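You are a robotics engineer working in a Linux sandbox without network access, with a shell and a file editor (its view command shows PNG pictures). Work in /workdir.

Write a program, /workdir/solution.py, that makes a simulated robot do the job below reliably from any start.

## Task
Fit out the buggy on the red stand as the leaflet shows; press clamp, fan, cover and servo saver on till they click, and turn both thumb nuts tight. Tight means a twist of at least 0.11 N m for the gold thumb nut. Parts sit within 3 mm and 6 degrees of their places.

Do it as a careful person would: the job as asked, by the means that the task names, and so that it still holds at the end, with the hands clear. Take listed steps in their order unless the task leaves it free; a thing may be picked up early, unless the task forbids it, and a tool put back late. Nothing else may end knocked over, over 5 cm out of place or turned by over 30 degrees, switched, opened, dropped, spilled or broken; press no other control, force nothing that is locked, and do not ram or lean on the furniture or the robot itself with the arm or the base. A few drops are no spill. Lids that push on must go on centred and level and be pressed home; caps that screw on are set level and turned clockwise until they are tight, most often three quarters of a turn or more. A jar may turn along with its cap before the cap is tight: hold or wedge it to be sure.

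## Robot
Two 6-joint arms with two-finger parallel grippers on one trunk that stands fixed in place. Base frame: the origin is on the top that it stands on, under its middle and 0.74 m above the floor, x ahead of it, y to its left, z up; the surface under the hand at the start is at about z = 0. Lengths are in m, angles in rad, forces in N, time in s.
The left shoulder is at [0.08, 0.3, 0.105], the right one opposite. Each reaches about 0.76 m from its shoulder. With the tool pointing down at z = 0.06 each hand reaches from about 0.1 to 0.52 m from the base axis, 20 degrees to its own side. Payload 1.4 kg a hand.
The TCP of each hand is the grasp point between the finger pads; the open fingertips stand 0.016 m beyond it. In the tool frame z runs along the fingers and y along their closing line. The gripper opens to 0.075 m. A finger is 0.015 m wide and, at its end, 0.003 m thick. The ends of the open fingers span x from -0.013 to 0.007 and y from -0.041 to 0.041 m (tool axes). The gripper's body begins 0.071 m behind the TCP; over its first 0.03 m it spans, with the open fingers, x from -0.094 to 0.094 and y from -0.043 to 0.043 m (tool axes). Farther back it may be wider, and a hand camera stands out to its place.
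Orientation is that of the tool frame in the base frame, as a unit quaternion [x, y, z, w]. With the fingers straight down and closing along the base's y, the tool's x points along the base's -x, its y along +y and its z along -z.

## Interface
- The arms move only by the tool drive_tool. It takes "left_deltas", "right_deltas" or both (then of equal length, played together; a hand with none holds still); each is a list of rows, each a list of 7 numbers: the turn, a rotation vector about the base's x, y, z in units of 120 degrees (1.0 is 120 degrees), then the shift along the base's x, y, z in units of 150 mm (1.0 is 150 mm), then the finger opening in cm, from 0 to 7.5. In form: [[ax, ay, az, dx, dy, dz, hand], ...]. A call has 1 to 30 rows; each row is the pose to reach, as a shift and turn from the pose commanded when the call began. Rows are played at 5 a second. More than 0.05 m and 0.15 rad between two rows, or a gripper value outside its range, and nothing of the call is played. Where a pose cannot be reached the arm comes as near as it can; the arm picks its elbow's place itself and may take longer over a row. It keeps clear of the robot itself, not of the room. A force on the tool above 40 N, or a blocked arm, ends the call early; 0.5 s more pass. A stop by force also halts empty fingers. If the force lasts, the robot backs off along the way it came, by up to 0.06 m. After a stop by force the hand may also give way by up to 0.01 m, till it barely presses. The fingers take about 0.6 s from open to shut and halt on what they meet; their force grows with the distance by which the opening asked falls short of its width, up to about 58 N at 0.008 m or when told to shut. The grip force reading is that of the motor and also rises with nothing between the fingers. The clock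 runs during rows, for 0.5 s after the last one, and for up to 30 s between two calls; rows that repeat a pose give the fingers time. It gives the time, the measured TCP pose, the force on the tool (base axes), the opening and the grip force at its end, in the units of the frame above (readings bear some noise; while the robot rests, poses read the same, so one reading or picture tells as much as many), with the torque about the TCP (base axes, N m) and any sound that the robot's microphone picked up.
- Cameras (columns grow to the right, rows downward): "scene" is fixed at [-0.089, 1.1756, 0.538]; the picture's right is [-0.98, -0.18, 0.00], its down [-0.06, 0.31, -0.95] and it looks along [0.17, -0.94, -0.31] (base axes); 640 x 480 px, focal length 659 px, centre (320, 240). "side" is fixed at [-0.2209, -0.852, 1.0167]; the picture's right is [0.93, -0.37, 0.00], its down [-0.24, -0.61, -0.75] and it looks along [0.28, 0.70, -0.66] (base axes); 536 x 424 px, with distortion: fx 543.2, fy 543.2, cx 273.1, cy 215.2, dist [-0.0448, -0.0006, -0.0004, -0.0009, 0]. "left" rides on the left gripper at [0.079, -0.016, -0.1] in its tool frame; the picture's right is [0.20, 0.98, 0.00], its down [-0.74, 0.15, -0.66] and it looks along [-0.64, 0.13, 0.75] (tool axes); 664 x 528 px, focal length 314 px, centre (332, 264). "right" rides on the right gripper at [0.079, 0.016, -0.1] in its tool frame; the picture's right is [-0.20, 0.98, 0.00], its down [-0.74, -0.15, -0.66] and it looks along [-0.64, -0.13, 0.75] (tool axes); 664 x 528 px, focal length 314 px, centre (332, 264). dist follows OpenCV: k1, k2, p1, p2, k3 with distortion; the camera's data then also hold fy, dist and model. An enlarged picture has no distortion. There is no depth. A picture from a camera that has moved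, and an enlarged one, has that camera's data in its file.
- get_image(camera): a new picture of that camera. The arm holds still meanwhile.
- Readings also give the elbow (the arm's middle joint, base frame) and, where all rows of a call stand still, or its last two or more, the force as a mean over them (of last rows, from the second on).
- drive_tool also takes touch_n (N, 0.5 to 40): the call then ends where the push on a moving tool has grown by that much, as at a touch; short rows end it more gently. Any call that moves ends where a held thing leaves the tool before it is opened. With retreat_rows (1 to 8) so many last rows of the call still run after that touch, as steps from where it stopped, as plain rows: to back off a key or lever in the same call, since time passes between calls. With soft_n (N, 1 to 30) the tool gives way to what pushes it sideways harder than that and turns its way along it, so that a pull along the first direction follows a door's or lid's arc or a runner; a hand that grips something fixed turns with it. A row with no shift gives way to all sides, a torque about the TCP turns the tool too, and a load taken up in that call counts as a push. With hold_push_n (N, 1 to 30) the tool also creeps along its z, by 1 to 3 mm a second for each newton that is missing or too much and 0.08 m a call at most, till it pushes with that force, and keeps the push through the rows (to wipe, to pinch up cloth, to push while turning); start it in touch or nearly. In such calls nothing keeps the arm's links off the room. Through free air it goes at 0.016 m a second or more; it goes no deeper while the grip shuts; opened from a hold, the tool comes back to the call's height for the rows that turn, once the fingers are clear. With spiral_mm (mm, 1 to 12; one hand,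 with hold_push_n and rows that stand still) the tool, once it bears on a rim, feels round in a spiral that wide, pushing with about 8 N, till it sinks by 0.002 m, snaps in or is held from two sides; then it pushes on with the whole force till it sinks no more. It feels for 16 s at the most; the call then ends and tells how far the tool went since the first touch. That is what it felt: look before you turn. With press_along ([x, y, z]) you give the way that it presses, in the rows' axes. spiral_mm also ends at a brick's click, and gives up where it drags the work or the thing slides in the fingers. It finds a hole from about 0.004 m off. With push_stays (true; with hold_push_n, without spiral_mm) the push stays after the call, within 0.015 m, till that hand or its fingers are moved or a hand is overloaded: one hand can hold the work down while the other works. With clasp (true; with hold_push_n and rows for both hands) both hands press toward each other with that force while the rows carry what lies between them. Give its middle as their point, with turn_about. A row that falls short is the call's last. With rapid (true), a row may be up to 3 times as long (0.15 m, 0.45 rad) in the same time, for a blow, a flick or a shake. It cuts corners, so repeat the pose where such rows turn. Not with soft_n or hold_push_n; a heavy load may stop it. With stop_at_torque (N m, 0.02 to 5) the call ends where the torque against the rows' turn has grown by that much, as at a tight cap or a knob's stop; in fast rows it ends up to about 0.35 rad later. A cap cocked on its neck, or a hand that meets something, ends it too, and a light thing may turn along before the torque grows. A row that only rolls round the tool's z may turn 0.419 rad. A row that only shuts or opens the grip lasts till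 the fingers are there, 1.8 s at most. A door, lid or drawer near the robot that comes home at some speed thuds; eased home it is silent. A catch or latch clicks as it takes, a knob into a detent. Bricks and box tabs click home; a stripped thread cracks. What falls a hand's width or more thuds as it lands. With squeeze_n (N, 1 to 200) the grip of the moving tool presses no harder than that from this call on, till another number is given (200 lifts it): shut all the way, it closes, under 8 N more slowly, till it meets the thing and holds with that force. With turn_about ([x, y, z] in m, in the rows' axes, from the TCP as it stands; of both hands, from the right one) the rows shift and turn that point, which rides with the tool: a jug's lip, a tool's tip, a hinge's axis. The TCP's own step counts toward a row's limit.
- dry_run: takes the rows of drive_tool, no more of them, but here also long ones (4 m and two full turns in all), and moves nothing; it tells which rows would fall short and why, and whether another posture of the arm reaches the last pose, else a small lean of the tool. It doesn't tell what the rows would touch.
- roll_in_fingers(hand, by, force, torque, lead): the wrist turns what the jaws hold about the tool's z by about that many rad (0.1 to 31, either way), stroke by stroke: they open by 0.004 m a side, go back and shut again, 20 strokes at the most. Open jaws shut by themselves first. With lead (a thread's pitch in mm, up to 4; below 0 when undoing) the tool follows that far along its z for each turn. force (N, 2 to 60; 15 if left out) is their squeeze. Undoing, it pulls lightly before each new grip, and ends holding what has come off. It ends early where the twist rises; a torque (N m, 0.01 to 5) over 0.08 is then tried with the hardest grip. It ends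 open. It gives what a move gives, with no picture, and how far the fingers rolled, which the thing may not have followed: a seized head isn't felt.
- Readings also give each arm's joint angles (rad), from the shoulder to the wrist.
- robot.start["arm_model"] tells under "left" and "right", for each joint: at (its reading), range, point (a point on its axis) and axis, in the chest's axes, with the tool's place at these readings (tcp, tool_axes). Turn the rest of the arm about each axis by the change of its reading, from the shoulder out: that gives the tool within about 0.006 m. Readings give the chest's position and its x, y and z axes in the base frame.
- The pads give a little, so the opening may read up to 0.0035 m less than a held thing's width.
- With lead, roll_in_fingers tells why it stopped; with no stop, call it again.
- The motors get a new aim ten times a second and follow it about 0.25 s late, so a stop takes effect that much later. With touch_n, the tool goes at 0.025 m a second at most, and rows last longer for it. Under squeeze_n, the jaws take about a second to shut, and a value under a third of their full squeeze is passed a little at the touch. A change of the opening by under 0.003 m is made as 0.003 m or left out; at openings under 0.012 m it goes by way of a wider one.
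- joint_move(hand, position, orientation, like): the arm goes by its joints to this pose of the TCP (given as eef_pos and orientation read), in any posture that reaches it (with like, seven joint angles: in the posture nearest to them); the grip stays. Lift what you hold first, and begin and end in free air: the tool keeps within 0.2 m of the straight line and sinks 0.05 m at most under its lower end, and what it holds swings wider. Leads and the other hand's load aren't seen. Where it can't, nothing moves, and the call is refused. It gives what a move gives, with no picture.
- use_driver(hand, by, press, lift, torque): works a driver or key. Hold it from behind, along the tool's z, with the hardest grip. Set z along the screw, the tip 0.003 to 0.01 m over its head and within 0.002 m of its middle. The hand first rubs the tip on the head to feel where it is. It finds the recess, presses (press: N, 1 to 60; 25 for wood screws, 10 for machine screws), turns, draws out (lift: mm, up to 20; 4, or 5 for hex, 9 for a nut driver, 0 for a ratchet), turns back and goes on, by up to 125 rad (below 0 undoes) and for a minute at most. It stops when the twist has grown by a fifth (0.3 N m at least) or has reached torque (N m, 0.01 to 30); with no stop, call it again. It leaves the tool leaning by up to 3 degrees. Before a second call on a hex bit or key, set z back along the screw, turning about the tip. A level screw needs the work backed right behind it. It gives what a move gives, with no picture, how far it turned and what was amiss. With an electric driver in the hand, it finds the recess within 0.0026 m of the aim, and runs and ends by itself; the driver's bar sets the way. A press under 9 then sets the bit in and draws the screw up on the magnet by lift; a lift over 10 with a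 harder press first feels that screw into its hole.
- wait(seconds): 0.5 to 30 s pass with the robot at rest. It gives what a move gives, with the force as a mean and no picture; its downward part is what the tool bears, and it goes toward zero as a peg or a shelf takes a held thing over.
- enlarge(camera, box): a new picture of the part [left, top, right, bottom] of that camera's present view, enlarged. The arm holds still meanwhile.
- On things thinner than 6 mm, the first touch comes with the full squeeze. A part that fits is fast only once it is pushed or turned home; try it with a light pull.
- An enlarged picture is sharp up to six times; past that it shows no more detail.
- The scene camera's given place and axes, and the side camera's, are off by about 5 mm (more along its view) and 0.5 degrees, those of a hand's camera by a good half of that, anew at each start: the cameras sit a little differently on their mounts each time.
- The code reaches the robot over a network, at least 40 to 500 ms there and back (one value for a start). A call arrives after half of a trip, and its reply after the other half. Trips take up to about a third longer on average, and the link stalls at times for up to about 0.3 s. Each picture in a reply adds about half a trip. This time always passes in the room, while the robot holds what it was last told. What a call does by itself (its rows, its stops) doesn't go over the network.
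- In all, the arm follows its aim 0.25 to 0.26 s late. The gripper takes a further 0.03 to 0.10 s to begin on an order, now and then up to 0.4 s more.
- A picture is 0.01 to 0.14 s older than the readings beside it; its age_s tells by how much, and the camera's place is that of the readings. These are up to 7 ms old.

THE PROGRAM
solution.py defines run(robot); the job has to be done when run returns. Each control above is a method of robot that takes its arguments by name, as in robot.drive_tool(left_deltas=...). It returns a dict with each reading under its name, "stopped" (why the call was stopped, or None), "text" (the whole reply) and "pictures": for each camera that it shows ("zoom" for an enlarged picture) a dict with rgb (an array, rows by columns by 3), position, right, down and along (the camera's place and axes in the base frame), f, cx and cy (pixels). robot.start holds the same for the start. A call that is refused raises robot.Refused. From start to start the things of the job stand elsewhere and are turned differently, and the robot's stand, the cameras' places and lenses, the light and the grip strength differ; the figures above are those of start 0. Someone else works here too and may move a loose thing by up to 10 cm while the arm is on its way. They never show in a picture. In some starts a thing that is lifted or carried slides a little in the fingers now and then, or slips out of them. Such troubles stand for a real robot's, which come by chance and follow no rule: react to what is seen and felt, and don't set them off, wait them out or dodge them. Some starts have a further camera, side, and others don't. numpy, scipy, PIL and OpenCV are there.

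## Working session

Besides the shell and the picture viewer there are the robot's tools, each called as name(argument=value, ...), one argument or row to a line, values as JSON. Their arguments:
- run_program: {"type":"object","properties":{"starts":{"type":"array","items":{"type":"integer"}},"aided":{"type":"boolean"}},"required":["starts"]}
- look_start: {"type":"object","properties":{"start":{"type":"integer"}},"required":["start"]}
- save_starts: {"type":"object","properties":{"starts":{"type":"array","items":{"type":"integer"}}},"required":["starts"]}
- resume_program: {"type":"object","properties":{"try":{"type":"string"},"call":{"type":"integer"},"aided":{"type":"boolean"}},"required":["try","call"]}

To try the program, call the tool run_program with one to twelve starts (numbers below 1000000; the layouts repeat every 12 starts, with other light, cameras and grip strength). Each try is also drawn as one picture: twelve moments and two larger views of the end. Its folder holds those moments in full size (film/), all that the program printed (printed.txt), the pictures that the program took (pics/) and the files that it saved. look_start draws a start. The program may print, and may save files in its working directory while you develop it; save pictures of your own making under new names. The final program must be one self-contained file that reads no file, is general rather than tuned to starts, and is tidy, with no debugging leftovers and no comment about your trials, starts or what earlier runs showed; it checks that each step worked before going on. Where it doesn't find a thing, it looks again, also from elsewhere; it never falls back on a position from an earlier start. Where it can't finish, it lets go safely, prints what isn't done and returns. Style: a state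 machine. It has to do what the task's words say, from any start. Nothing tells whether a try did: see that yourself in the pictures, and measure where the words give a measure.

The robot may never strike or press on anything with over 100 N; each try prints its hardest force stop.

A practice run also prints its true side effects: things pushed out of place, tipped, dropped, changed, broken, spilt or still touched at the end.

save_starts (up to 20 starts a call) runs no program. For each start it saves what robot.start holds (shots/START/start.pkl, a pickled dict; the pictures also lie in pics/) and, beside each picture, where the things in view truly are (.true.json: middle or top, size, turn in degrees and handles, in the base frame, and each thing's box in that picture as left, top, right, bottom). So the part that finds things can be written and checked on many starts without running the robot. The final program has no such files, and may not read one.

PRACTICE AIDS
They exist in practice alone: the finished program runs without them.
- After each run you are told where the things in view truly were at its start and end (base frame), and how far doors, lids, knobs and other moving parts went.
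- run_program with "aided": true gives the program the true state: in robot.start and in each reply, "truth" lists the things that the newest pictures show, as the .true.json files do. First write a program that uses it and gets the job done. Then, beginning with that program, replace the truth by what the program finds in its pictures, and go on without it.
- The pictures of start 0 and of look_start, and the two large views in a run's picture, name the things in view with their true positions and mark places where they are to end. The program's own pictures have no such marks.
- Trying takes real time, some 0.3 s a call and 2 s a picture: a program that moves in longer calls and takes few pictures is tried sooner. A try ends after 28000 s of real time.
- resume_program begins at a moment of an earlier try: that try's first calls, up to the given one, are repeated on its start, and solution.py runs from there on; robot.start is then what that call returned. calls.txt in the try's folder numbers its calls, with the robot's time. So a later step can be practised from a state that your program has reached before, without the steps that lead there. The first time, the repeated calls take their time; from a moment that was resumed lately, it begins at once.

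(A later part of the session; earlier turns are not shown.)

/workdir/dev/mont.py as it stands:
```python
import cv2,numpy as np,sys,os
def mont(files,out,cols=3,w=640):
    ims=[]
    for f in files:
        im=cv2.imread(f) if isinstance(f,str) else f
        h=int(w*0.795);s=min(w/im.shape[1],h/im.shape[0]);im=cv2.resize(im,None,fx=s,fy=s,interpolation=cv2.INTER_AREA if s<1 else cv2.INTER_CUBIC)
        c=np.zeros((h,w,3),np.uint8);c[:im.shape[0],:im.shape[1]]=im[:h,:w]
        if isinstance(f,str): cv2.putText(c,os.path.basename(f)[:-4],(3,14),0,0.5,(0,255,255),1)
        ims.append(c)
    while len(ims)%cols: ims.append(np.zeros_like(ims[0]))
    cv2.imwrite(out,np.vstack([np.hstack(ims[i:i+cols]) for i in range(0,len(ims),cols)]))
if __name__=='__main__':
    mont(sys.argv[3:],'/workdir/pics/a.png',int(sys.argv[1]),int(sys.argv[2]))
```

```bash
cd /workdir && sed -n 1,330p src/s7_grasps.py
```

```text
from s6_arm import *  # DEV

# ----------------------------------------------------------------------------------------------------------------------
# What is known of the bench, and the choice of grasps
# ----------------------------------------------------------------------------------------------------------------------
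TIP = np.array([0.0005, 0, FINGERTIP])
SWINGS = pose(p=TIP) @ pose(rot(1, np.array([-26, 26]) * DEG)) @ pose(p=-TIP)   # how far a load may turn in the fingers
PARKED = {hand: np.array([0.9 * SIDE[hand], -0.3, 1.2, 1.3, 0, 0]) for hand in HANDS}


class Part:
    def __init__(self, kind, where):
        self.kind, self.where, self.seat, self.detours = kind, where, None, 0

    @property
    def thing(self):
        return self.kind.shape, self.where

    @property
    def middle(self):
        return apply(self.where, self.kind.shape.middle)

    @property
    def rests(self):
        """The ways in which it may be laid down: none of them farther from upright than it is."""
        return self.kind.rests[self.kind.rests[:, 2, 2] > min(self.where[2, 2] - 0.15, 0.9)]


class Bench:
    """The arms and all things round them, in the buggy's frame."""

    def __init__(self, arms):
        self.arms, self.parts, self.buggy, self.table = arms, [], [], None
        self.random = np.random.default_rng(0)

    def fixtures(self):
        feet = [(ARM_FOOT, arm.base @ pose(p=arm_base(hand) * (1, 1, 0))) for hand, arm in self.arms.items()]
        return [*self.buggy, (MAST, self.arms['left'].base), *feet]

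    def things(self, without=None):
        return self.fixtures() + [self.table.clutter] + [part.thing for part in self.parts if part is not without]

    def screens(self, camera, lens, arm=None, q=None):
        """The pixels of a picture that known things take up. A hand's camera is given with its arm and that arm's posture."""
        things = [(shape, inv(camera) @ where) for shape, where in self.fixtures() + [part.thing for part in self.parts]]
        spheres = [arm_spheres(other.hand, other.frames(other.q), OPEN) for other in self.arms.values() if other is not arm]
        if arm:
            spheres.append(arm_spheres(arm.hand, arm.frames(q), 0)[:2])
            things.append((hand_shape(round(arm.gap / MM)), inv(arm.mount)))
        return lens.cover(things, placed(inv(camera), np.vstack(sum(spheres, []))))

    def other(self, arm):
        return next(other for other in self.arms.values() if other is not arm)

    def space(self, arm, gap=0.0):
        other = self.other(arm)
        spheres = np.vstack(arm_spheres(other.hand, other.frames(other.q), OPEN))
        load = apply(arm.held, skin(arm.load.kind)) if arm.load else None
        return Space(arm, self.things(arm.load), spheres, max(gap, arm.gap), load)

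    def park(self, arm):
        if joint_span(arm.q - PARKED[arm.hand]) > 0.04:
            self.move(arm, PARKED[arm.hand])

    def travel(self, arm, q, gap=None):
        """Moves an arm to a posture, once the other one is out of the way."""
        self.park(self.other(arm))
        self.move(arm, q, gap)

    def move(self, arm, q, gap=None):
        space = self.space(arm, gap or 0.0)
        way = arm.load and space.careful_route(arm.q, q, functools.partial(self.carrying_risks, arm)) or space.route(arm.q, q)
        if way is None:
            raise Trouble(f'the {arm.hand} arm has no free way')
        arm.sag = np.zeros(6)
        arm.follow([posture for corner in way[1:-1] for posture in (corner, corner)] + [q], gap)
        if joint_span(arm.q - q) > 0.012:
            note('off after travel', (arm.q - q) * 1000)  # DEV
            arm.relax()
            arm.follow([q])

    def carrying_risks(self, arm, q):
        """How bad it would be in these postures if the load fell, from high up or not on the open table, or if it swung."""
        tools, points = arm.tool(q), corners_round(arm.load.kind, arm.held, 0)
        middles, ends = apply(tools @ arm.held, arm.load.kind.shape.middle), points[norm(points - TIP) > 0.05]
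        below = middles * (1, 1, 0)
        risks = middles[:, 2].clip(0.05) / 0.05 + np.minimum(openness_costs(self, below, arm.load), 4) + edge_costs(self, below)
        if len(ends):
            swung = apply(tools, np.vstack(apply(SWINGS, ends)))
            risks += 500 * (0.02 - distance_to(self.things(arm.load), swung, 0.02).min(-1).clip(0))
        return risks

    def planned_space(self, arm, without):
        """The room that an arm will have once the other one is parked."""
        other = self.other(arm)
        spheres = np.vstack(arm_spheres(other.hand, other.frames(PARKED[other.hand]), OPEN))
        return Space(arm, self.things(without), spheres, OPEN)


def corners_round(kind, where, pad=0.012):
    return apply(where, np.array(list(itertools.product(*zip(kind.shape.low - pad, kind.shape.high + pad)))))


@functools.cache
def skin(kind):
    """Points all over a part."""
    points = np.vstack([kind.shape.surface(6 * MM)[0], kind.shape.corners])
    return points[np.unique(np.rint(points / (4 * MM)), axis=0, return_index=True)[1]]


@functools.cache
def fine_skin(kind):
    return np.vstack([kind.shape.surface(kind.shape.radius / 15)[0], kind.shape.corners])


def pinch_poses(kind, heading, place, tilts):
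    """The tool's poses in a part's frame, with the fingertips at a place and the hand tilted about their closing line."""
    spins = np.array([0, np.pi] if kind.turns == 1 or heading is None else [0])
    line = rot(0, -np.pi / 2) if heading is None else rot(2, (90 - heading) * DEG)
    r = line @ rot(2, spins)[:, None] @ DOWN @ rot(1, tilts)
    return pose(r, place - r @ TIP + Z * 0.0055 * np.abs(np.sin(tilts))[:, None] * (kind is STRAP)).reshape(-1, 4, 4)


def bites(kind, tools, width):
    """How far the fingers lap over what they close on, for the worse of the two."""
    x, y, z = np.moveaxis(apply(inv(tools), fine_skin(kind)), -1, 0)
    depth = np.min([FINGERTIP - z, 0.006 - x, x + 0.005 + 0.9 * (FINGERTIP - z)], 0)
    return np.min([np.where(side * y > width / 2 - 0.0012, depth, 0).max(1) for side in (-1, 1)], 0)


@functools.cache
def grasps(kind):
    """All ways to hold a kind of part, its symmetry aside: the tool's poses in its frame, the widths, the costs, and the
    further costs of seating it that way. The saver's arm is best seen where it points to the camera's side."""
    found = []
    for number, (heading, width, places) in enumerate(kind.grips + kind.pinches):
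        firm = number < len(kind.grips)
        for rank, place in enumerate(places):
            most = 180 if rank == 0 and len(kind.rests) > 1 else 138 if kind is CLAMP else 48
            cost = 0.25 * (rank > 0) + min((norm(place[:2]) / 0.02) ** 2, 1 + norm(place[:2]) / 0.03) + (not firm)
            tools = pinch_poses(kind, heading, place, np.arange(-most, most + 1, 6) * DEG)
            found += [(tool, width, cost + slight, 2.5 * (kind is SAVER and tool[1, 0] < 0) if firm else np.inf)
                      for tool, slight in zip(tools, shortage(bites(kind, tools, width) - 0.0008, 0.002)) if slight < 4]
    if kind is MOTOR:
        rolls = [pose(p=0.018 * Z) @ pose(rot(0, angle * DEG)) @ pose(p=-0.018 * Z) for angle in (-32, -16, 16, 32)]
        found += [(roll @ tool, width, cost + 0.5, 0) for roll in rolls for tool, width, cost, _ in found[::2]]
    return tuple(map(np.array, zip(*found)))


def shortage(room, enough):
    """A cost that begins where the room is less than enough and grows as it runs out."""
    return np.where(room > 0, 6 * np.maximum(1 - room / enough, 0) ** 2, np.inf)


def lean_costs(tools):
    lean = np.arccos(np.clip(-tools[..., 2, 2], -1, 1))
    return np.where(lean < 75 * DEG, (lean / 0.5) ** 2, np.inf)


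def table_costs(hand, tools):
    """The cost of the hand's lean and of its nearness to the table."""
    palm = palm_spheres(hand)
    heights = [tools[..., 2, :3] @ points.T + tools[..., 2, 3:] for points in (palm[:, :3], finger_cloud(0.03)[::2])]
    return (lean_costs(tools) + shortage((heights[0] - palm[:, 3]).min(-1) - 0.002, 0.012)
            + shortage(heights[1].min(-1) - 0.0003, 0.002))


def failure_costs(arm, tools):
    """Poses like those in which something has gone wrong are the last to be tried again."""
    gaps = [apart(failed, tools) for failed in arm.failures]
    return sum(3 * np.exp(-(distance / 0.03) ** 2 - (angle / 0.35) ** 2) for distance, angle in gaps)


def hold_costs(space, tools, widths, seated=False):
    """How hard it is to have the hand in these poses, and by how much each finger can then open."""
    shape = tools.shape[:-2]
    tools, widths = tools.reshape(-1, 4, 4), np.broadcast_to(widths, shape).ravel()
    q, margin = space.arm.solve(tools)
    costs = shortage(margin - 0.02, 0.12) + lean_costs(tools) * (3 if seated else 1) + failure_costs(space.arm, tools)
    plays, enough = np.zeros(len(tools)), 0.002 if seated else 0.005
    for width in np.unique(widths):
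        use = np.nonzero(np.isfinite(costs) & (widths == width))[0]
        if len(use):
            space.gap = min(OPEN, width + 0.012)
            costs[use] += shortage(space.body(q[use]) - 0.002, 0.012)
            costs[use] += shortage(apply(tools[use], finger_cloud(width, FINGER_EDGES))[..., 2].min(-1) - 0.0003, 0.002)
            use = use[np.isfinite(costs[use])]
        if len(use):
            shut, narrow, wide = [space.fingers(tools[use], width + 2 * play) for play in (0, 0.003, 0.007)]
            options = [shortage(np.minimum(shut, narrow) - 0.0005, enough) + 0.7,
                       shortage(np.min([shut, narrow, wide], 0) - 0.0005, enough)]
            costs[use] += np.min(options, 0)
            plays[use] = np.where(options[0] < options[1], 0.003, 0.007)
    return costs.reshape(shape), plays.reshape(shape)


def along(offsets, spacing=0.004):
    """Points on the way from the origin through some others."""
    ends = [np.zeros(3), *offsets]
    return np.vstack([np.linspace(a, b, int(norm(b - a) / spacing) + 2)[1:] for a, b in zip(ends, ends[1:])])


def ways_out(tool, loaded):
    """Ways on which the hand may leave a pose, as offsets from it, the plainest first."""
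    back = -tool[:3, 2]
    level = unit(np.cross(tool[:3, 1], Z))
    level = level if level @ back >= 0 else -level
    for height in (0.045, 0.03, 0.07):
        yield [Z * height]
        if back[2] < 0.99:
            yield [back * height]
    for length in (0.02, 0.04, 0.06, 0.09, 0.13):
        for angle in (0, 25, -25, 50, -50, 75, -75, 110, -110, 180) if loaded else (0, 180):
            slide = rot(2, angle * DEG) @ level * length + Z * 0.003
            yield [Z * 0.003, slide, slide + Z * 0.035]


def onward_room(space, tool, heading):
    """The room on the best of some straight ways on from a pose; there is none where that pose lies in a pocket."""
    ways = unit([Z, -tool[:3, 2], heading])[:, None] * [[0.015], [0.03], [0.05], [0.07]]
    q, margin = space.arm.solve(pose(p=ways.reshape(-1, 3)) @ tool)
    return np.where(margin > 0, space.all(q), 0.006).reshape(3, -1).min(1).max() - 0.003


def way_out(space, tool, gap, load=None, part=None):
    """The best way between a pose and free air, and its cost. The open fingers have to pass the part."""
    space.gap, space.load = gap, None if load is None else np.c_[load, np.zeros(len(load))]
    best = np.inf, None
    for rank, offsets in enumerate(ways_out(tool, load is not None)):
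        if 0.04 * rank >= best[0]:
            break
        tools = pose(tool[:3, :3], tool[:3, 3] + along(offsets))
        q, margin = space.arm.solve(tools)
        if margin.min() < 0.02:
            continue
        room = space.all(q[-1:])[0]
        cost = 0.04 * rank + shortage(room - 0.006, 0.012)
        rooms = (lambda: space.fingers(tools[1:]).min(),
                 lambda: space.body(q).min() / 2,
                 lambda: onward_room(space, tools[-1], offsets[-1]) if room < 0.025 else room,
                 lambda: distance_to(space.things, apply(tools[1:], load), 0.02).min() + 0.001 if part is None
                 else space.fingers(tools, things=[part]).min() + 0.003)
        for least in rooms:
            if cost < best[0]:
                cost += shortage(least(), 0.005)
        if cost < best[0]:
            best = cost, offsets
    space.load = None
    return best


class Hold:
    """A grasp of a part at one place, with the opening of the fingers and the ways of the open and the loaded hand."""

    def __init__(self, space, kind, index, where, seated=False):
        self.arm, self.index, self.where, self.seated = space.arm, index, where, seated
        self.grasp, self.width, cost, _ = [values[index] for values in grasps(kind)]
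        self.tool = shifted(where @ self.grasp, Z * (kind.drop + 0.0015) * seated)
        room_cost, play = hold_costs(space, self.tool, self.width, seated)
        self.gap, self.cost = min(OPEN, self.width + 2 * play), (cost + room_cost) * (1.5 if seated else 1)
        if np.isfinite(self.cost):
            cost, self.open_way = way_out(space, self.tool, self.gap, part=(kind.shape, where))
            self.cost += cost
        if np.isfinite(self.cost):
            lift = Z * (kind.entry + 0.003) * seated
            cost, way = way_out(space, shifted(self.tool, lift), self.width, apply(inv(self.grasp), skin(kind)))
            self.cost, self.loaded_way = self.cost + cost, way and [lift + offset for offset in way]


def rough_costs(space, kind, places, seated=False):
    """The cost of each grasp (columns) at each place (rows), the ways in and out aside."""
    tools, widths, costs, seating_costs = grasps(kind)
    room_costs = hold_costs(space, shifted(places[:, None] @ tools, Z * (kind.drop + 0.0015) * seated), widths, seated)[0]
    return (room_costs + costs + seating_costs) * 1.5 if seated else room_costs + costs


def cheapest(rough, exact, tries=8):
    """Works out the choices with the least rough costs till none can be better; `exact` gives a cost and a result."""
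    best = np.inf, None
    for count, index in enumerate(np.argsort(rough)[:4 * tries]):
        if rough[index] >= best[0] - 0.3 or count >= tries and best[1] is not None:
            break
        best = min(best, exact(index), key=lambda choice: choice[0])
    return best


class Options:
    """An arm's grasps of a part at one place, rated roughly; they are worked out in full on demand."""

    def __init__(self, space, kind, where, seated=False):
        self.space, self.kind, self.seated, self.holds = space, kind, seated, {}
        self.places = where @ kind.alike
        self.table = rough_costs(space, kind, self.places, seated)
        self.costs = self.table.min(0)

    def work_out(self, index, row):
        return Hold(self.space, self.kind, index, self.places[row], self.seated)

    def hold(self, index):
        """The cost of a grasp, and the grasp."""
        def exact(row):
            hold = self.work_out(index, row)
            return hold.cost, hold

        if index not in self.holds:
            self.holds[index] = cheapest(self.table[:, index], exact, 1)
        return self.holds[index]


NUT_GAP = 0.03


def turning_arc(space, seat):
    """The longest free run of tool poses clockwise round a stud. The hand leans so that the wrist is over the stud."""
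    r, space.gap = DOWN @ rot(1, -14 * DEG), NUT_GAP
    tools = seat @ flat(0, 0, 0.0055, -np.arange(96) * 7.5 * DEG) @ pose(r, -r @ TIP)
    q, margin = space.arm.solve(tools)
    free = (margin > 0.05) & (space.body(q) > 0.005) & (space.fingers(tools) > 0.002)
    runs = ndimage.label(free)[0]
    return tools[free & (runs == np.bincount(runs, free).argmax())]


# ----------------------------------------------------------------------------------------------------------------------
# Moves: straight to the goal, or by way of a free place on the table for another grasp or the other arm
# ----------------------------------------------------------------------------------------------------------------------
STAGING_COST, WORST_HOLD = 2.0, 6.0


def openness_costs(bench, points, without):
    """How hard it is to get at things that lie at these points of the table."""
```

```bash
cd /workdir && sed -n 330,590p src/s7_grasps.py
```

```text
    """How hard it is to get at things that lie at these points of the table."""
    room = distance_to(bench.things(without), points[:, None] * (1, 1, 0) + Z * [[0.012], [0.045], [0.09]]).min(1)
    room = np.minimum(room, bench.table.depth_in(bench.table.bare, points) + 0.02)
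    reach = np.array([norm((points - apply(arm.base, arm_base(hand)))[:, :2]) for hand, arm in bench.arms.items()])
    far = (np.maximum(np.maximum(0.22 - reach, reach - 0.44), 0) / 0.05) ** 2
    return shortage(room - 0.012, 0.06) + far.min(0)


def edge_costs(bench, points):
    """How likely it is that what falls at these points rolls off the table."""
    return 5 * np.maximum(1 - bench.table.depth_in(~bench.table.beyond, points) / 0.16, 0) ** 2


def table_grid(step):
    x, y = np.meshgrid(np.arange(-0.3, 0.3, step), np.arange(-0.36, 0.36, step))
    return np.c_[x.ravel(), y.ravel(), 0 * x.ravel()]


def free_places(bench, part, away):
    """Poses on the open table, well away from some points, in which a part may be put down, and their costs."""
    points = table_grid(0.025)
    costs = openness_costs(bench, points, part) + edge_costs(bench, points) + norm(points - part.middle)
    costs += sum(shortage(norm((points - point)[:, :2]) - 0.12, 0.08) for point in away)
    chosen = []
    for k in np.argsort(costs)[:np.count_nonzero(costs < costs.min() + 3)]:
        if all(norm(points[k] - points[j]) > 0.04 for j in chosen):
            chosen.append(k)
    yaws = np.arange(18) * 20 * DEG
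    places = flat(points[chosen, :1], points[chosen, 1:2], 0, yaws)[:, :, None] @ part.rests
    costs = np.broadcast_to(costs[chosen, None, None], places.shape[:3]).ravel()
    places = places.reshape(-1, 4, 4)
    room = distance_to(bench.things(part), apply(places, skin(part.kind)[::9])).min(-1)
    return places, costs + shortage(room - 0.01, 0.02)


def reach_costs(arm, tools):
    """A quick guess at how awkward tool poses are."""
    local = inv(arm.base) @ tools
    margin = inverse(arm.hand, local)[1]
    near = norm((local[..., :3, 3] - arm_base(arm.hand))[..., :2]) - 0.12
    return shortage(margin - 0.03, 0.15) + shortage(near, 0.1) + table_costs(arm.hand, tools)


def resting(kind, where):
    """The pose on the table that lies nearest to a given one."""
    rest = kind.rests[np.argmax(kind.rests[:, 2, :3] @ where[2, :3])]
    turned = flat(0, 0, 0, yaw_of(where @ inv(rest))) @ rest
    return shifted(turned, (apply(where, kind.shape.middle) - apply(turned, kind.shape.middle)) * (1, 1, 0))


def release_poses(part, places, grasp):
    """A part that is turned over is let go on an edge, where it rights itself, so that the hand need not lean so far."""
    if len(part.rests) == 1:
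        return places
    tools, corners = places @ grasp, part.kind.shape.corners
    lean, lying = np.arctan2(-tools[..., 2, 0], -tools[..., 2, 2]), apply(places, corners)
    width = np.ptp(lying @ np.cross(tools[..., :3, 1], Z)[..., None], axis=(-1, -2))
    most = np.minimum(0.5 * np.arctan2(width, np.ptp(lying[..., 2], axis=-1)), 25 * DEG)
    tipped = tools @ pose(rot(1, np.sign(lean) * np.clip(np.abs(lean) - 25 * DEG, 0, most))) @ inv(grasp)
    return shifted(tipped, -Z * apply(tipped, corners)[..., 2].min(-1, keepdims=True))


def best_holds(part, options, count=4):
    """Some of the cheapest grasps that also serve on the open table, for each way that the part may be laid there."""
    tools, found = grasps(options.kind)[0], {}
    for rest in part.rests:
        costs = options.costs + table_costs(options.space.arm.hand, release_poses(part, rest, tools) @ tools)
        usable = (index for index in np.argsort(costs)[:4 * count] if np.isfinite(costs[index]) and options.hold(index)[1])
        found.update({index: options.hold(index)[1] for index in itertools.islice(usable, count)})
    return list(found.values())


def turnovers(part):
    """The slanting grasps with which a part can be set upright, rated with the moves that are then still to come."""
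    ways = part.kind.grips + part.kind.pinches if len(part.rests) > 1 else []
    return [types.SimpleNamespace(grasp=tool, width=width, cost=10) for heading, width, places in ways if heading is not None
            for tool in pinch_poses(part.kind, heading, places[0], np.array([-54, -36, 36, 54]) * DEG)]


def staged_move(bench, part, firsts, goals, away=()):
    """The best move to a free place with one of some (space, hold) pairs, rated with the move that can follow it."""
    kind = part.kind
    lasts = [(goal.space, hold) for goal in goals for hold in best_holds(part, goal) + turnovers(part)]
    if not firsts or not lasts:
        return np.inf, None
    places, place_costs = free_places(bench, part, away)
    releases = [release_poses(part, places, hold.grasp)[:, None] for _, hold in firsts]
    variants = [places[:, None] @ kind.alike[::max(1, kind.turns // 4)]] * len(lasts)
    visits = list(zip(firsts + lasts, releases + variants))

    def rated(costs, among):
        drops, lifts = costs[:len(firsts)], costs[len(firsts):]
        return drops, place_costs[among] + lifts.min(0) + STAGING_COST + part.detours

    drops, after = rated(np.array([hold.cost + reach_costs(space.arm, poses @ hold.grasp).min(1)
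                                   for (space, hold), poses in visits]), slice(None))
    rough = drops.min(0) + after
    short = np.argsort(rough)[:min(150, np.isfinite(rough).sum())]
    drops, after = rated(np.array([hold.cost + hold_costs(space, poses[short] @ hold.grasp, hold.width)[0].min(1)
                                   for (space, hold), poses in visits]), short)

    def exact(k):
        row = drops[:, k].argmin()
        space, first = firsts[row]
        drop = Hold(space, kind, first.index, releases[row][short[k], 0])
        return first.cost + drop.cost + after[k], (first, drop)

    return cheapest(drops.min(0) + after, exact, 4)


def direct_move(pick, goal):
    def exact(index):
        (pick_cost, first), (goal_cost, last) = pick.hold(index), goal.hold(index)
        return pick_cost + goal_cost, (first, last)

    return cheapest(pick.costs + goal.costs, exact)


def first_holds(part, picks):
    return [(pick.space, hold) for pick in picks for hold in best_holds(part, pick)]


def next_move(bench, part, picks, goals, away=()):
    """The cost of bringing a part to a goal, and the holds for taking it up and for putting it down next, if there are any."""
    moves = [direct_move(*pair) for pair in zip(picks, goals)]
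    if min(cost for cost, _ in moves) > min(p.costs.min() for p in picks) + min(g.costs.min() for g in goals) + STAGING_COST:
        moves.append(staged_move(bench, part, first_holds(part, picks), goals, away))
    return min(moves, key=lambda choice: choice[0])


# ----------------------------------------------------------------------------------------------------------------------
# Raking: a part that the fingers cannot get at is pushed into the open with the edge or the end of the strap
# ----------------------------------------------------------------------------------------------------------------------
RAKE_HEIGHTS, RAKE_GAP = (0.003, 0.0075), 0.006
RAKE_EDGES = [(yaw, (0.01 * np.cos(yaw), 0.089 - overlap), 0.002 / (overlap - 0.008) * 2.5)
              for yaw in (0, np.pi) for overlap in (0.04, 0.025, 0.013)] + [(-np.pi / 2, (0, 0.089), 1.5)]


def plight(bench, part, points):
    """How bad it is for a part to lie at these points: how far they are from the open table, and how open that is."""
    grid = table_grid(0.015)
    return (openness_costs(bench, grid, part) + 60 * norm(points[:, None] - grid)).min(1)


def handiness(bench, part, places):
    """A quick guess at the cost of the best grasp of a part at each of some places."""
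    tools, widths, costs, _ = grasps(part.kind)
    some = np.nonzero(costs < 1.2)[0][::3] if len(costs) < 200 else np.nonzero(costs < 0.2)[0][::2]
    places, best = places[:, None] @ part.kind.alike[::max(1, part.kind.turns // 8)], np.inf
    for arm in bench.arms.values():
        space = bench.planned_space(arm, part)
        space.outline = FINGER_POINTS[::6]
        best = np.minimum(best, [(hold_costs(space, place[:, None] @ tools[some], widths[some])[0] + costs[some]).min()
                                 for place in places])
    return best


def strokes(bench, part, tried):
    """Poses of the strap at the start of a push, its shifts, and the costs; the best first. None ends at a tried point."""
    obstacles = [thing for thing in bench.things(part) if thing[0] is not STRAP.shape]
    points, middle, rake = apply(part.where, skin(part.kind)), part.middle * (1, 1, 0), skin(STRAP)[::3]
    low = points[points[:, 2] < points[:, 2].min() + 0.012] - middle
    headings, lengths = np.arange(24) * 15 * DEG, np.array([0.025, 0.045, 0.07, 0.1, 0.135, 0.175])
    ends = middle + rot(2, headings)[:, None, :, 0] * lengths[:, None]
    plights = plight(bench, part, np.vstack([middle, *ends]))
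    plights[1:][norm(ends[..., None, :2] - np.reshape(tried, (-1, 3))[:, :2]).min(-1, initial=1).ravel() < 0.018] = np.inf
    squeeze, found = min(0.003, distance_to(obstacles, points, 0.02).min()) - 0.0012, []
    for heading, end_costs in zip(headings, plights[1:].reshape(24, -1)):
        way, local = rot(2, heading) @ X, low @ rot(2, heading)
        steps = np.arange(0.005, lengths[-1] + 0.011, 0.005)
        free = np.minimum.accumulate(distance_to(obstacles, points[::2] + steps[:, None, None] * way, 0.02).min(1))
        rolls = 4 * (way @ part.where[:3, 1]) ** 2 if part.kind is MOTOR else 0
        for yaw, at, way_cost in RAKE_EDGES:
            start = flat(0, 0, RAKE_HEIGHTS[0], yaw) @ flat(-at[0], -at[1])
            span = apply(start, STRAP.shape.corners)[:, 1]
            faced = local[(local[:, 1] > span.min() - 0.002) & (local[:, 1] < span.max() + 0.002)]
            rear = faced[:, 0].min()
            touch = faced[faced[:, 0] < rear + 0.004, 1]
            askew = max(touch.min(), -touch.max(), 0) / 0.015
            start = flat(*middle[:2], 0, heading) @ shifted(start, X * (rear - RAKE_GAP))
            swept = apply(start, rake) + np.r_[0, steps][::2, None, None] * way
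            rises = np.subtract(RAKE_HEIGHTS, RAKE_HEIGHTS[0])
            rooms = np.minimum.accumulate([distance_to(obstacles, swept + Z * rise, 0.02).min(1) for rise in rises], 1)
            room_costs = shortage(rooms - 0.001, 0.007) + rises[:, None] * 200
            for length, end_cost in zip(lengths, end_costs):
                k = int(length / 0.005)
                level = room_costs[:, k // 2 + 1].argmin()
                cost = (0.7 * end_cost + rolls + (way_cost + askew ** 2) * (0.5 + 10 * length) + 3 * length
                        + room_costs[level, k // 2 + 1] + 0.3 * shortage(free[k] + 0.002, 0.008))
                if end_cost < plights[0] + 1 and free[k] > squeeze and np.isfinite(cost):
                    found.append((shifted(start, Z * rises[level]), way * length, cost, end_cost < plights[0] - 0.7))
    shifts = list({tuple(shift) for _, shift, *_ in found})
    after = dict(zip(shifts, handiness(bench, part, pose(p=shifts) @ part.where))) if found else {}
    found = [(start, shift + unit(shift) * RAKE_GAP, cost + min(after[tuple(shift)], 12))
             for start, shift, cost, gains in found if gains or after[tuple(shift)] < WORST_HOLD]
    return sorted(found, key=lambda stroke: stroke[2])


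class Sweep:
    """A grasp of the strap for one stroke, with the loaded hand's way to its start."""

    def __init__(self, space, index, where, shift, cost, pushed):
        self.arm, self.index, self.where, self.shift, self.pushed = space.arm, index, where, shift, pushed
        self.grasp, self.width = grasps(STRAP)[0][index], grasps(STRAP)[1][index]
        self.tool, things = where @ self.grasp, space.things
        space.things = things + [pushed.thing]
        way_cost, self.loaded_way = way_out(space, self.tool, self.width, apply(inv(self.grasp), skin(STRAP)))
        self.cost, space.things = cost + way_cost, things


class Sweeps(Options):
    """An arm's grasps of the strap for pushing a part."""

    def __init__(self, space, pushed, choices):
        space.things, space.gap = [thing for thing in space.things if thing[1] is not pushed.where], 0.012
        self.space, self.kind, self.pushed, self.holds = space, STRAP, pushed, {}
        self.choices = [(start @ variant, shift, cost) for start, shift, cost in choices for variant in STRAP.alike]
        starts, shifts, costs = map(np.array, zip(*self.choices))
        tools, _, grasp_costs, _ = grasps(STRAP)
        usable = np.rint(np.arccos(np.clip(-tools[:, 2, 2], -1, 1)) / (6 * DEG)) % 2 == 0
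        self.table = costs[:, None] + np.where(usable, 0.3 * (grasp_costs + lean_costs(tools)), np.inf)
        worst = np.zeros_like(self.table)
        for share in (0, 1, 0.5, 0.25, 0.75):
            for cells in np.array_split(np.argwhere(np.isfinite(self.table + worst)), 10):
                row, column = cells.T
                poses = shifted(starts[row], share * shifts[row]) @ tools[column]
                worst[row, column] = np.maximum(worst[row, column], self.hardships(poses) if len(row) else 0)
        self.table += worst
        self.costs = self.table.min(0)

    def hardships(self, tools):
        q, margin = self.space.arm.solve(tools)
        costs = shortage(margin - 0.03, 0.12) + failure_costs(self.space.arm, tools)
        fingers = finger_cloud(0.012, FINGER_POINTS[::6])
        for room in (lambda use: distance_to(self.space.things + [self.pushed.thing], apply(tools[use], fingers), 0.02).min(-1),
                     lambda use: self.space.body(q[use])):
            use = np.isfinite(costs)
            if use.any():
                costs[use] += shortage(room(use) - 0.003, 0.01)
        return costs

    def work_out(self, index, row):
        return Sweep(self.space, index, *self.choices[row][:2], self.table[row, index], self.pushed)


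def rake_move(bench, part, tried, strap, picks):
    """The cost of pushing a part, and the holds for the next move with the strap on the way to that, if there are any."""
    choices = strokes(bench, part, tried)
    for some in filter(None, (choices[:60], choices[60:200], choices[200:])):
        sweeps = [Sweeps(bench.planned_space(pick.space.arm, strap), part, some) for pick in picks]
        cost, move = next_move(bench, strap, picks, sweeps, [part.middle])
        if move:
            return cost, move
    return np.inf, None
```

```bash
cd /workdir && awk '/^834 1702s MOVE/{f=1} f' runs/047_start88/out.txt | head -16 | cut -c1-175; python dev/pl.py 047_start88 1700 1735 2>&1 | tail -12; cat dev/pl.py dev/m.py
```

```text
834 1702s MOVE pack right 10.7 6.0 > 0.28 6.0 seat 0 tip [0 0 9.0] w 47.0
836 1710s part pack 0.66 901 [-1.08 -0.99 -0.75] [-0.34 -0.07 -0.27]
836 1710s    truth pack at [-141.0 -189.0 12.0] yaw -44.0 tilt 0 | error [-0.51 1.89 -0.75] 0.28
845 1717s grip [2.03 -0.25 -1.72] 45.9 47.0 52.9 [-1.6 -1.5 8.7]
846 1719s lifted 45.4 [6.1 4.9 -12.0] [21.6 26.8 -7.4]
847 1721s load pack 0.75 764 [1.76 1.35 2.7] [1.27 8.1 -1.03]
848 1722s CHECKPOINT seat 8
850 1730s load pack 0.86 747 [-1.3 0.18 0.32] [0.3 -5.2 -0.41]
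853 1733s load pack 0.93 686 [0.63 -0.21 0.11] [0.54 2.17 -0.18]
853 1734s buggy right 0.28 643 [2.21 -0.34 0.48 -4.1 -10.8 -7.7]
853 1734s TROUBLE the buggy is not where it was
854 1739s aside 0.04 [0 -235.0 0]
856 1744s load pack 0.75 825 [-0.03 -0.23 0.18] [0.5 0.04 0.11]
856 1744s share [0.2 0.1 0.1 0.1 0]
864 1748s put down [-0.29 0 -0.67 0.08 0 0.28] [-1.3 0.1 2.9]
868 1750s CHECKPOINT choose 8
758 1711.9 820_zoom; 769 1729.3 831_zoom; 
import glob,sys
R=glob.glob(f'/workdir/runs/{sys.argv[1]}')[0];a,b=map(float,sys.argv[2:4])
calls=[l.split() for l in open(R+'/calls.txt')]
pc=[c for c in calls if c[-1] in('get_image','enlarge')]
fs=sorted((f for f in glob.glob(R+'/pics/*.png') if not f.split('/')[-1].startswith('000')),key=lambda f:int(f.split('/')[-1].split('_')[0]))
for c,f in zip(pc,fs):
    if a<float(c[1])<b: print(c[0],c[1],f.split('/')[-1][:-4],end='; ')
print()
import sys,glob,cv2
sys.path.insert(0,'/workdir/dev')
from mont import mont
n=int(sys.argv[1]);fs=sys.argv[2:];ims=[]
for f in fs:
    im=cv2.imread(f);cv2.putText(im,f.split('/')[-1][:24],(5,22),0,.7,(0,255,255),2);ims.append(im)
mont(ims,'/workdir/pics/a.png',n,min(664,1920//n))
```

```bash
cd /workdir && python dev/pl.py 047_start88 1170 1460; python dev/pl.py 047_start88 1660 1745; grep -n "MOVE\|cand pack" runs/047_start88/out.txt | awk -F: '$1>400' | sed -n 1,60p | grep "cand" | cut -c1-90 | head -30; ls runs/047_start88/ck*
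```

```text
551 1181.8 606_zoom; 557 1191.5 612_zoom; 559 1198.2 615_zoom; 573 1235.3 629_zoom; 581 1248.0 637_zoom; 583 1256.0 639_right; 584 1256.7 640_zoom; 596 1286.1 653_zoom; 609 1309.5 666_right; 610 1310.2 667_zoom; 613 1332.5 671_zoom; 620 1343.8 678_zoom; 622 1352.5 680_right; 623 1353.2 681_zoom; 633 1377.0 691_zoom; 644 1398.7 702_right; 645 1399.3 703_zoom; 648 1423.0 707_zoom; 657 1437.5 716_zoom; 659 1445.0 718_right; 660 1445.7 719_zoom; 
743 1666.0 805_zoom; 754 1686.3 816_right; 755 1686.9 817_zoom; 758 1711.9 820_zoom; 769 1729.3 831_zoom; 772 1739.4 835_right; 773 1740.1 836_zoom; 
496:610 1187s    cand pack 0.47 0.81 598 TRUE [0.62 0.89] 1
498:610 1189s    cand pack 0.34 0.54 588 TRUE [-5.5 -3.9] 1
518:645 1283s    cand pack 0.55 0.73 627 TRUE [0.18 1.67] 0
520:645 1286s    cand pack 0.52 0.73 628 TRUE [0.15 1.64] 0
522:645 1288s    cand pack 0.51 0.73 596 TRUE [0.21 1.68] 0
524:645 1289s    cand pack 0.45 0.56 606 TURNED [-7.1 -6.6] 180
526:645 1290s    cand pack 0.33 0.73 704 TRUE [0.08 1.59] 0
546:681 1367s    cand pack 0.56 0.71 853 TRUE [0.41 1.48] 0
548:681 1371s    cand pack 0.47 0.5 892 TURNED [0.3 1.15] 180
550:681 1374s    cand pack 0.49 0.7 852 TRUE [0.41 1.48] 0
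570:719 1449s    cand pack 0.47 0.73 809 TRUE [1.28 2.66] 0
572:719 1452s    cand pack 0.36 0.73 811 TRUE [1.27 2.67] 0
592:755 1521s    cand pack 0.57 0.66 877 TRUE [0.34 2.49] 0
594:755 1522s    cand pack 0.46 0.67 877 TRUE [0.35 2.45] 0
596:755 1523s    cand pack 0.43 0.48 832 TURNED [3.3 5.0] 180
598:755 1525s    cand pack 0.46 0.66 877 TRUE [0.34 2.48] 0
618:796 1595s    cand pack 0.57 0.71 682 TRUE [0.66 1.79] 0
620:796 1597s    cand pack 0.55 0.71 685 TRUE [0.66 1.8] 0
622:796 1598s    cand pack 0.53 0.71 687 TRUE [0.66 1.8] 0
624:796 1600s    cand pack 0.49 0.58 650 TURNED [-6.7 -6.7] 180
626:796 1601s    cand pack 0.43 0.71 684 TRUE [0.63 1.77] 0
646:833 1673s    cand pack 0.62 0.74 987 TRUE [0.58 2.81] 1
648:833 1675s    cand pack 0.52 0.74 987 TRUE [0.59 2.8] 1
650:833 1677s    cand pack 0.52 0.51 1023 TURNED [0.4 2.51] 179
652:833 1679s    cand pack 0.41 0.74 989 TRUE [0.58 2.8] 1
runs/047_start88/ck1008.pkl
runs/047_start88/ck1044.pkl
runs/047_start88/ck1053.pkl
runs/047_start88/ck1082.pkl
runs/047_start88/ck1093.pkl
runs/047_start88/ck1111.pkl
runs/047_start88/ck112.pkl
runs/047_start88/ck1120.pkl
runs/047_start88/ck1147.pkl
runs/047_start88/ck1158.pkl
runs/047_start88/ck1175.pkl
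runs/047_start88/ck1186.pkl
runs/047_start88/ck1201.pkl
runs/047_start88/ck1214.pkl
runs/047_start88/ck1278.pkl
runs/047_start88/ck1287.pkl
runs/047_start88/ck133.pkl
runs/047_start88/ck1336.pkl
runs/047_start88/ck1348.pkl
runs/047_start88/ck1354.pkl
runs/047_start88/ck143.pkl
runs/047_start88/ck165.pkl
runs/047_start88/ck172.pkl
runs/047_start88/ck176.pkl
runs/047_start88/ck194.pkl
runs/047_start88/ck205.pkl
runs/047_start88/ck227.pkl
runs/047_start88/ck249.pkl
runs/047_start88/ck285.pkl
runs/047_start88/ck307.pkl
runs/047_start88/ck318.pkl
runs/047_start88/ck342.pkl
runs/047_start88/ck353.pkl
runs/047_start88/ck379.pkl
runs/047_start88/ck386.pkl
runs/047_start88/ck410.pkl
runs/047_start88/ck432.pkl
runs/047_start88/ck441.pkl
runs/047_start88/ck463.pkl
runs/047_start88/ck483.pkl
runs/047_start88/ck492.pkl
runs/047_start88/ck514.pkl
runs/047_start88/ck524.pkl
runs/047_start88/ck549.pkl
runs/047_start88/ck569.pkl
runs/047_start88/ck611.pkl
runs/047_start88/ck646.pkl
runs/047_start88/ck682.pkl
runs/047_start88/ck720.pkl
runs/047_start88/ck756.pkl
runs/047_start88/ck797.pkl
runs/047_start88/ck834.pkl
runs/047_start88/ck848.pkl
runs/047_start88/ck868.pkl
runs/047_start88/ck893.pkl
runs/047_start88/ck904.pkl
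runs/047_start88/ck973.pkl
runs/047_start88/ck981.pkl
```

```bash
cd /workdir && P=runs/047_start88/pics; python dev/m.py 3 $P/666_right.png $P/702_right.png $P/718_right.png $P/816_right.png $P/820_zoom.png $P/835_right.png; cat dev/ck.py; cat dev/g2.py | head -30
```

```text
"""offline loading of a checkpoint: ck('025/ck376') -> job-like object with a still link"""
from r import *
class Still:
    def __init__(s,state): s.state=state;s.clicks=s.calls=0
def ck(path):
    f=glob.glob('/workdir/runs/'+path.replace('/','*/')+'.pkl')[0];D=pickle.load(open(f,'rb'));n=int(path.split('ck')[-1])
    log=pickle.load(open(os.path.dirname(f)+'/log.pkl','rb'));job=Aided.__new__(Aided)
    if isinstance(D,Bench): job.bench=D
    else: job.__dict__.update(D[0] if isinstance(D[0],dict) else D[0].__dict__)
    for a in job.bench.arms.values(): a.link=Still(log[n-1]['r'])
    mend(job);return job
from g1 import *
BALL=lambda r:Shape([],[('hand',unit(np.random.default_rng(0).normal(size=(60,3)))*r)])
def render(things,target,az,el,dist=.5,size=(480,400),f=900,spheres=None):
    aim=rot(2,az*DEG)@rot(1,-np.pi/2-el*DEG)@rot(2,np.pi/2);cam=pose(aim,target-dist*aim[:,2])
    u,v=np.meshgrid(np.arange(size[0])-size[0]/2,np.arange(size[1])-size[1]/2);rays=unit(np.stack([u,v,0*u+f],-1).reshape(-1,3))
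    out=[]
    for r in np.array_split(rays,24):
        d,c,n,t=cast([(s,inv(cam)@w) for s,w in things],r);col=np.array([(110,110,120) if k=='any' else COLOURS[k] for k in COLOUR_NAMES],float)[c]
        if spheres is not None:
            C=apply(inv(cam),spheres[:,:3]);al=r@C.T;h=spheres[:,3]**2-((C**2).sum(1)-al**2);e=np.where((h>0)&(al>0),al-np.sqrt(np.maximum(h,0)),np.inf);k=e.argmin(1);e=e.min(1);m=e<d
            n[m]=unit(r[m]*e[m,None]-C[k[m]]);col[m]=(60,140,60);t[m]=0
        out.append(np.where(t[:,None]<0,col*1.4,(col+25)*(0.6+0.9*np.abs(n@unit([.3,-.5,-1])))[:,None]))
    return np.clip(np.vstack(out),0,255).reshape(size[1],size[0],3)[...,::-1].astype(np.uint8).copy()
if __name__=='__main__':
  ims=[]
  for i,name,k in [(0,'rece',0),(2,'fan',0),(2,'pack',0),(3,'speed',0),(4,'pack',0),(4,'thumb',0),(5,'pack',0),(5,'thumb',0),(6,'clamp',0),(6,'thumb',0),(7,'rece',0),(7,'servo sa',0),(8,'motor',0),(10,'servo',0),(10,'thumb',0),(11,'speed',0),(11,'servo',0),(11,'strap',0),(8,'fan',0),(4,'speed',0)]:
    b=bench_of(i);ps=[p for p in b.parts if p.kind.name.startswith(name)];p=ps[k]
    if name=='thumb': p=min(ps,key=lambda p:distance_to(b.things(p),p.middle[None]+Z*.03)[0])
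    im=render(b.things(),p.middle,180,89.9,1.0,(380,380),1100);cv2.circle(im,(190,190),4,(0,255,0),-1)
    cv2.putText(im,f'{i} {name} {(p.middle[:2]*1000).round()}',(5,20),0,.6,(0,255,255),2);ims.append(im)
    for q in b.parts[:b.parts.index(p)]: q.where=q.kind.seats[0]
    s=f'{i} {name}'
    for h,a in b.arms.items():
        sp=b.planned_space(a,p);T,W,_=grasps(p.kind);T=p.where@T;q,m=a.solve(T);ok=m>.02;s+=f' | {h[0]} d={norm((p.middle-apply(a.base,arm_base(h)))[:2]):.2f} ik {ok.sum()}'
        if ok.any():
            sp.gap=W.max()+.012;ok&=sp.body(q)>.002;s+=f' body {ok.sum()}';ok&=np.array([sp.fingers(t[None],w+.006)[0]>.0005 if o else False for t,w,o in zip(T,W,ok)]);s+=f' fing {ok.sum()}'
    print(s)
  mont(ims,'pics/a.png',5,380)
```

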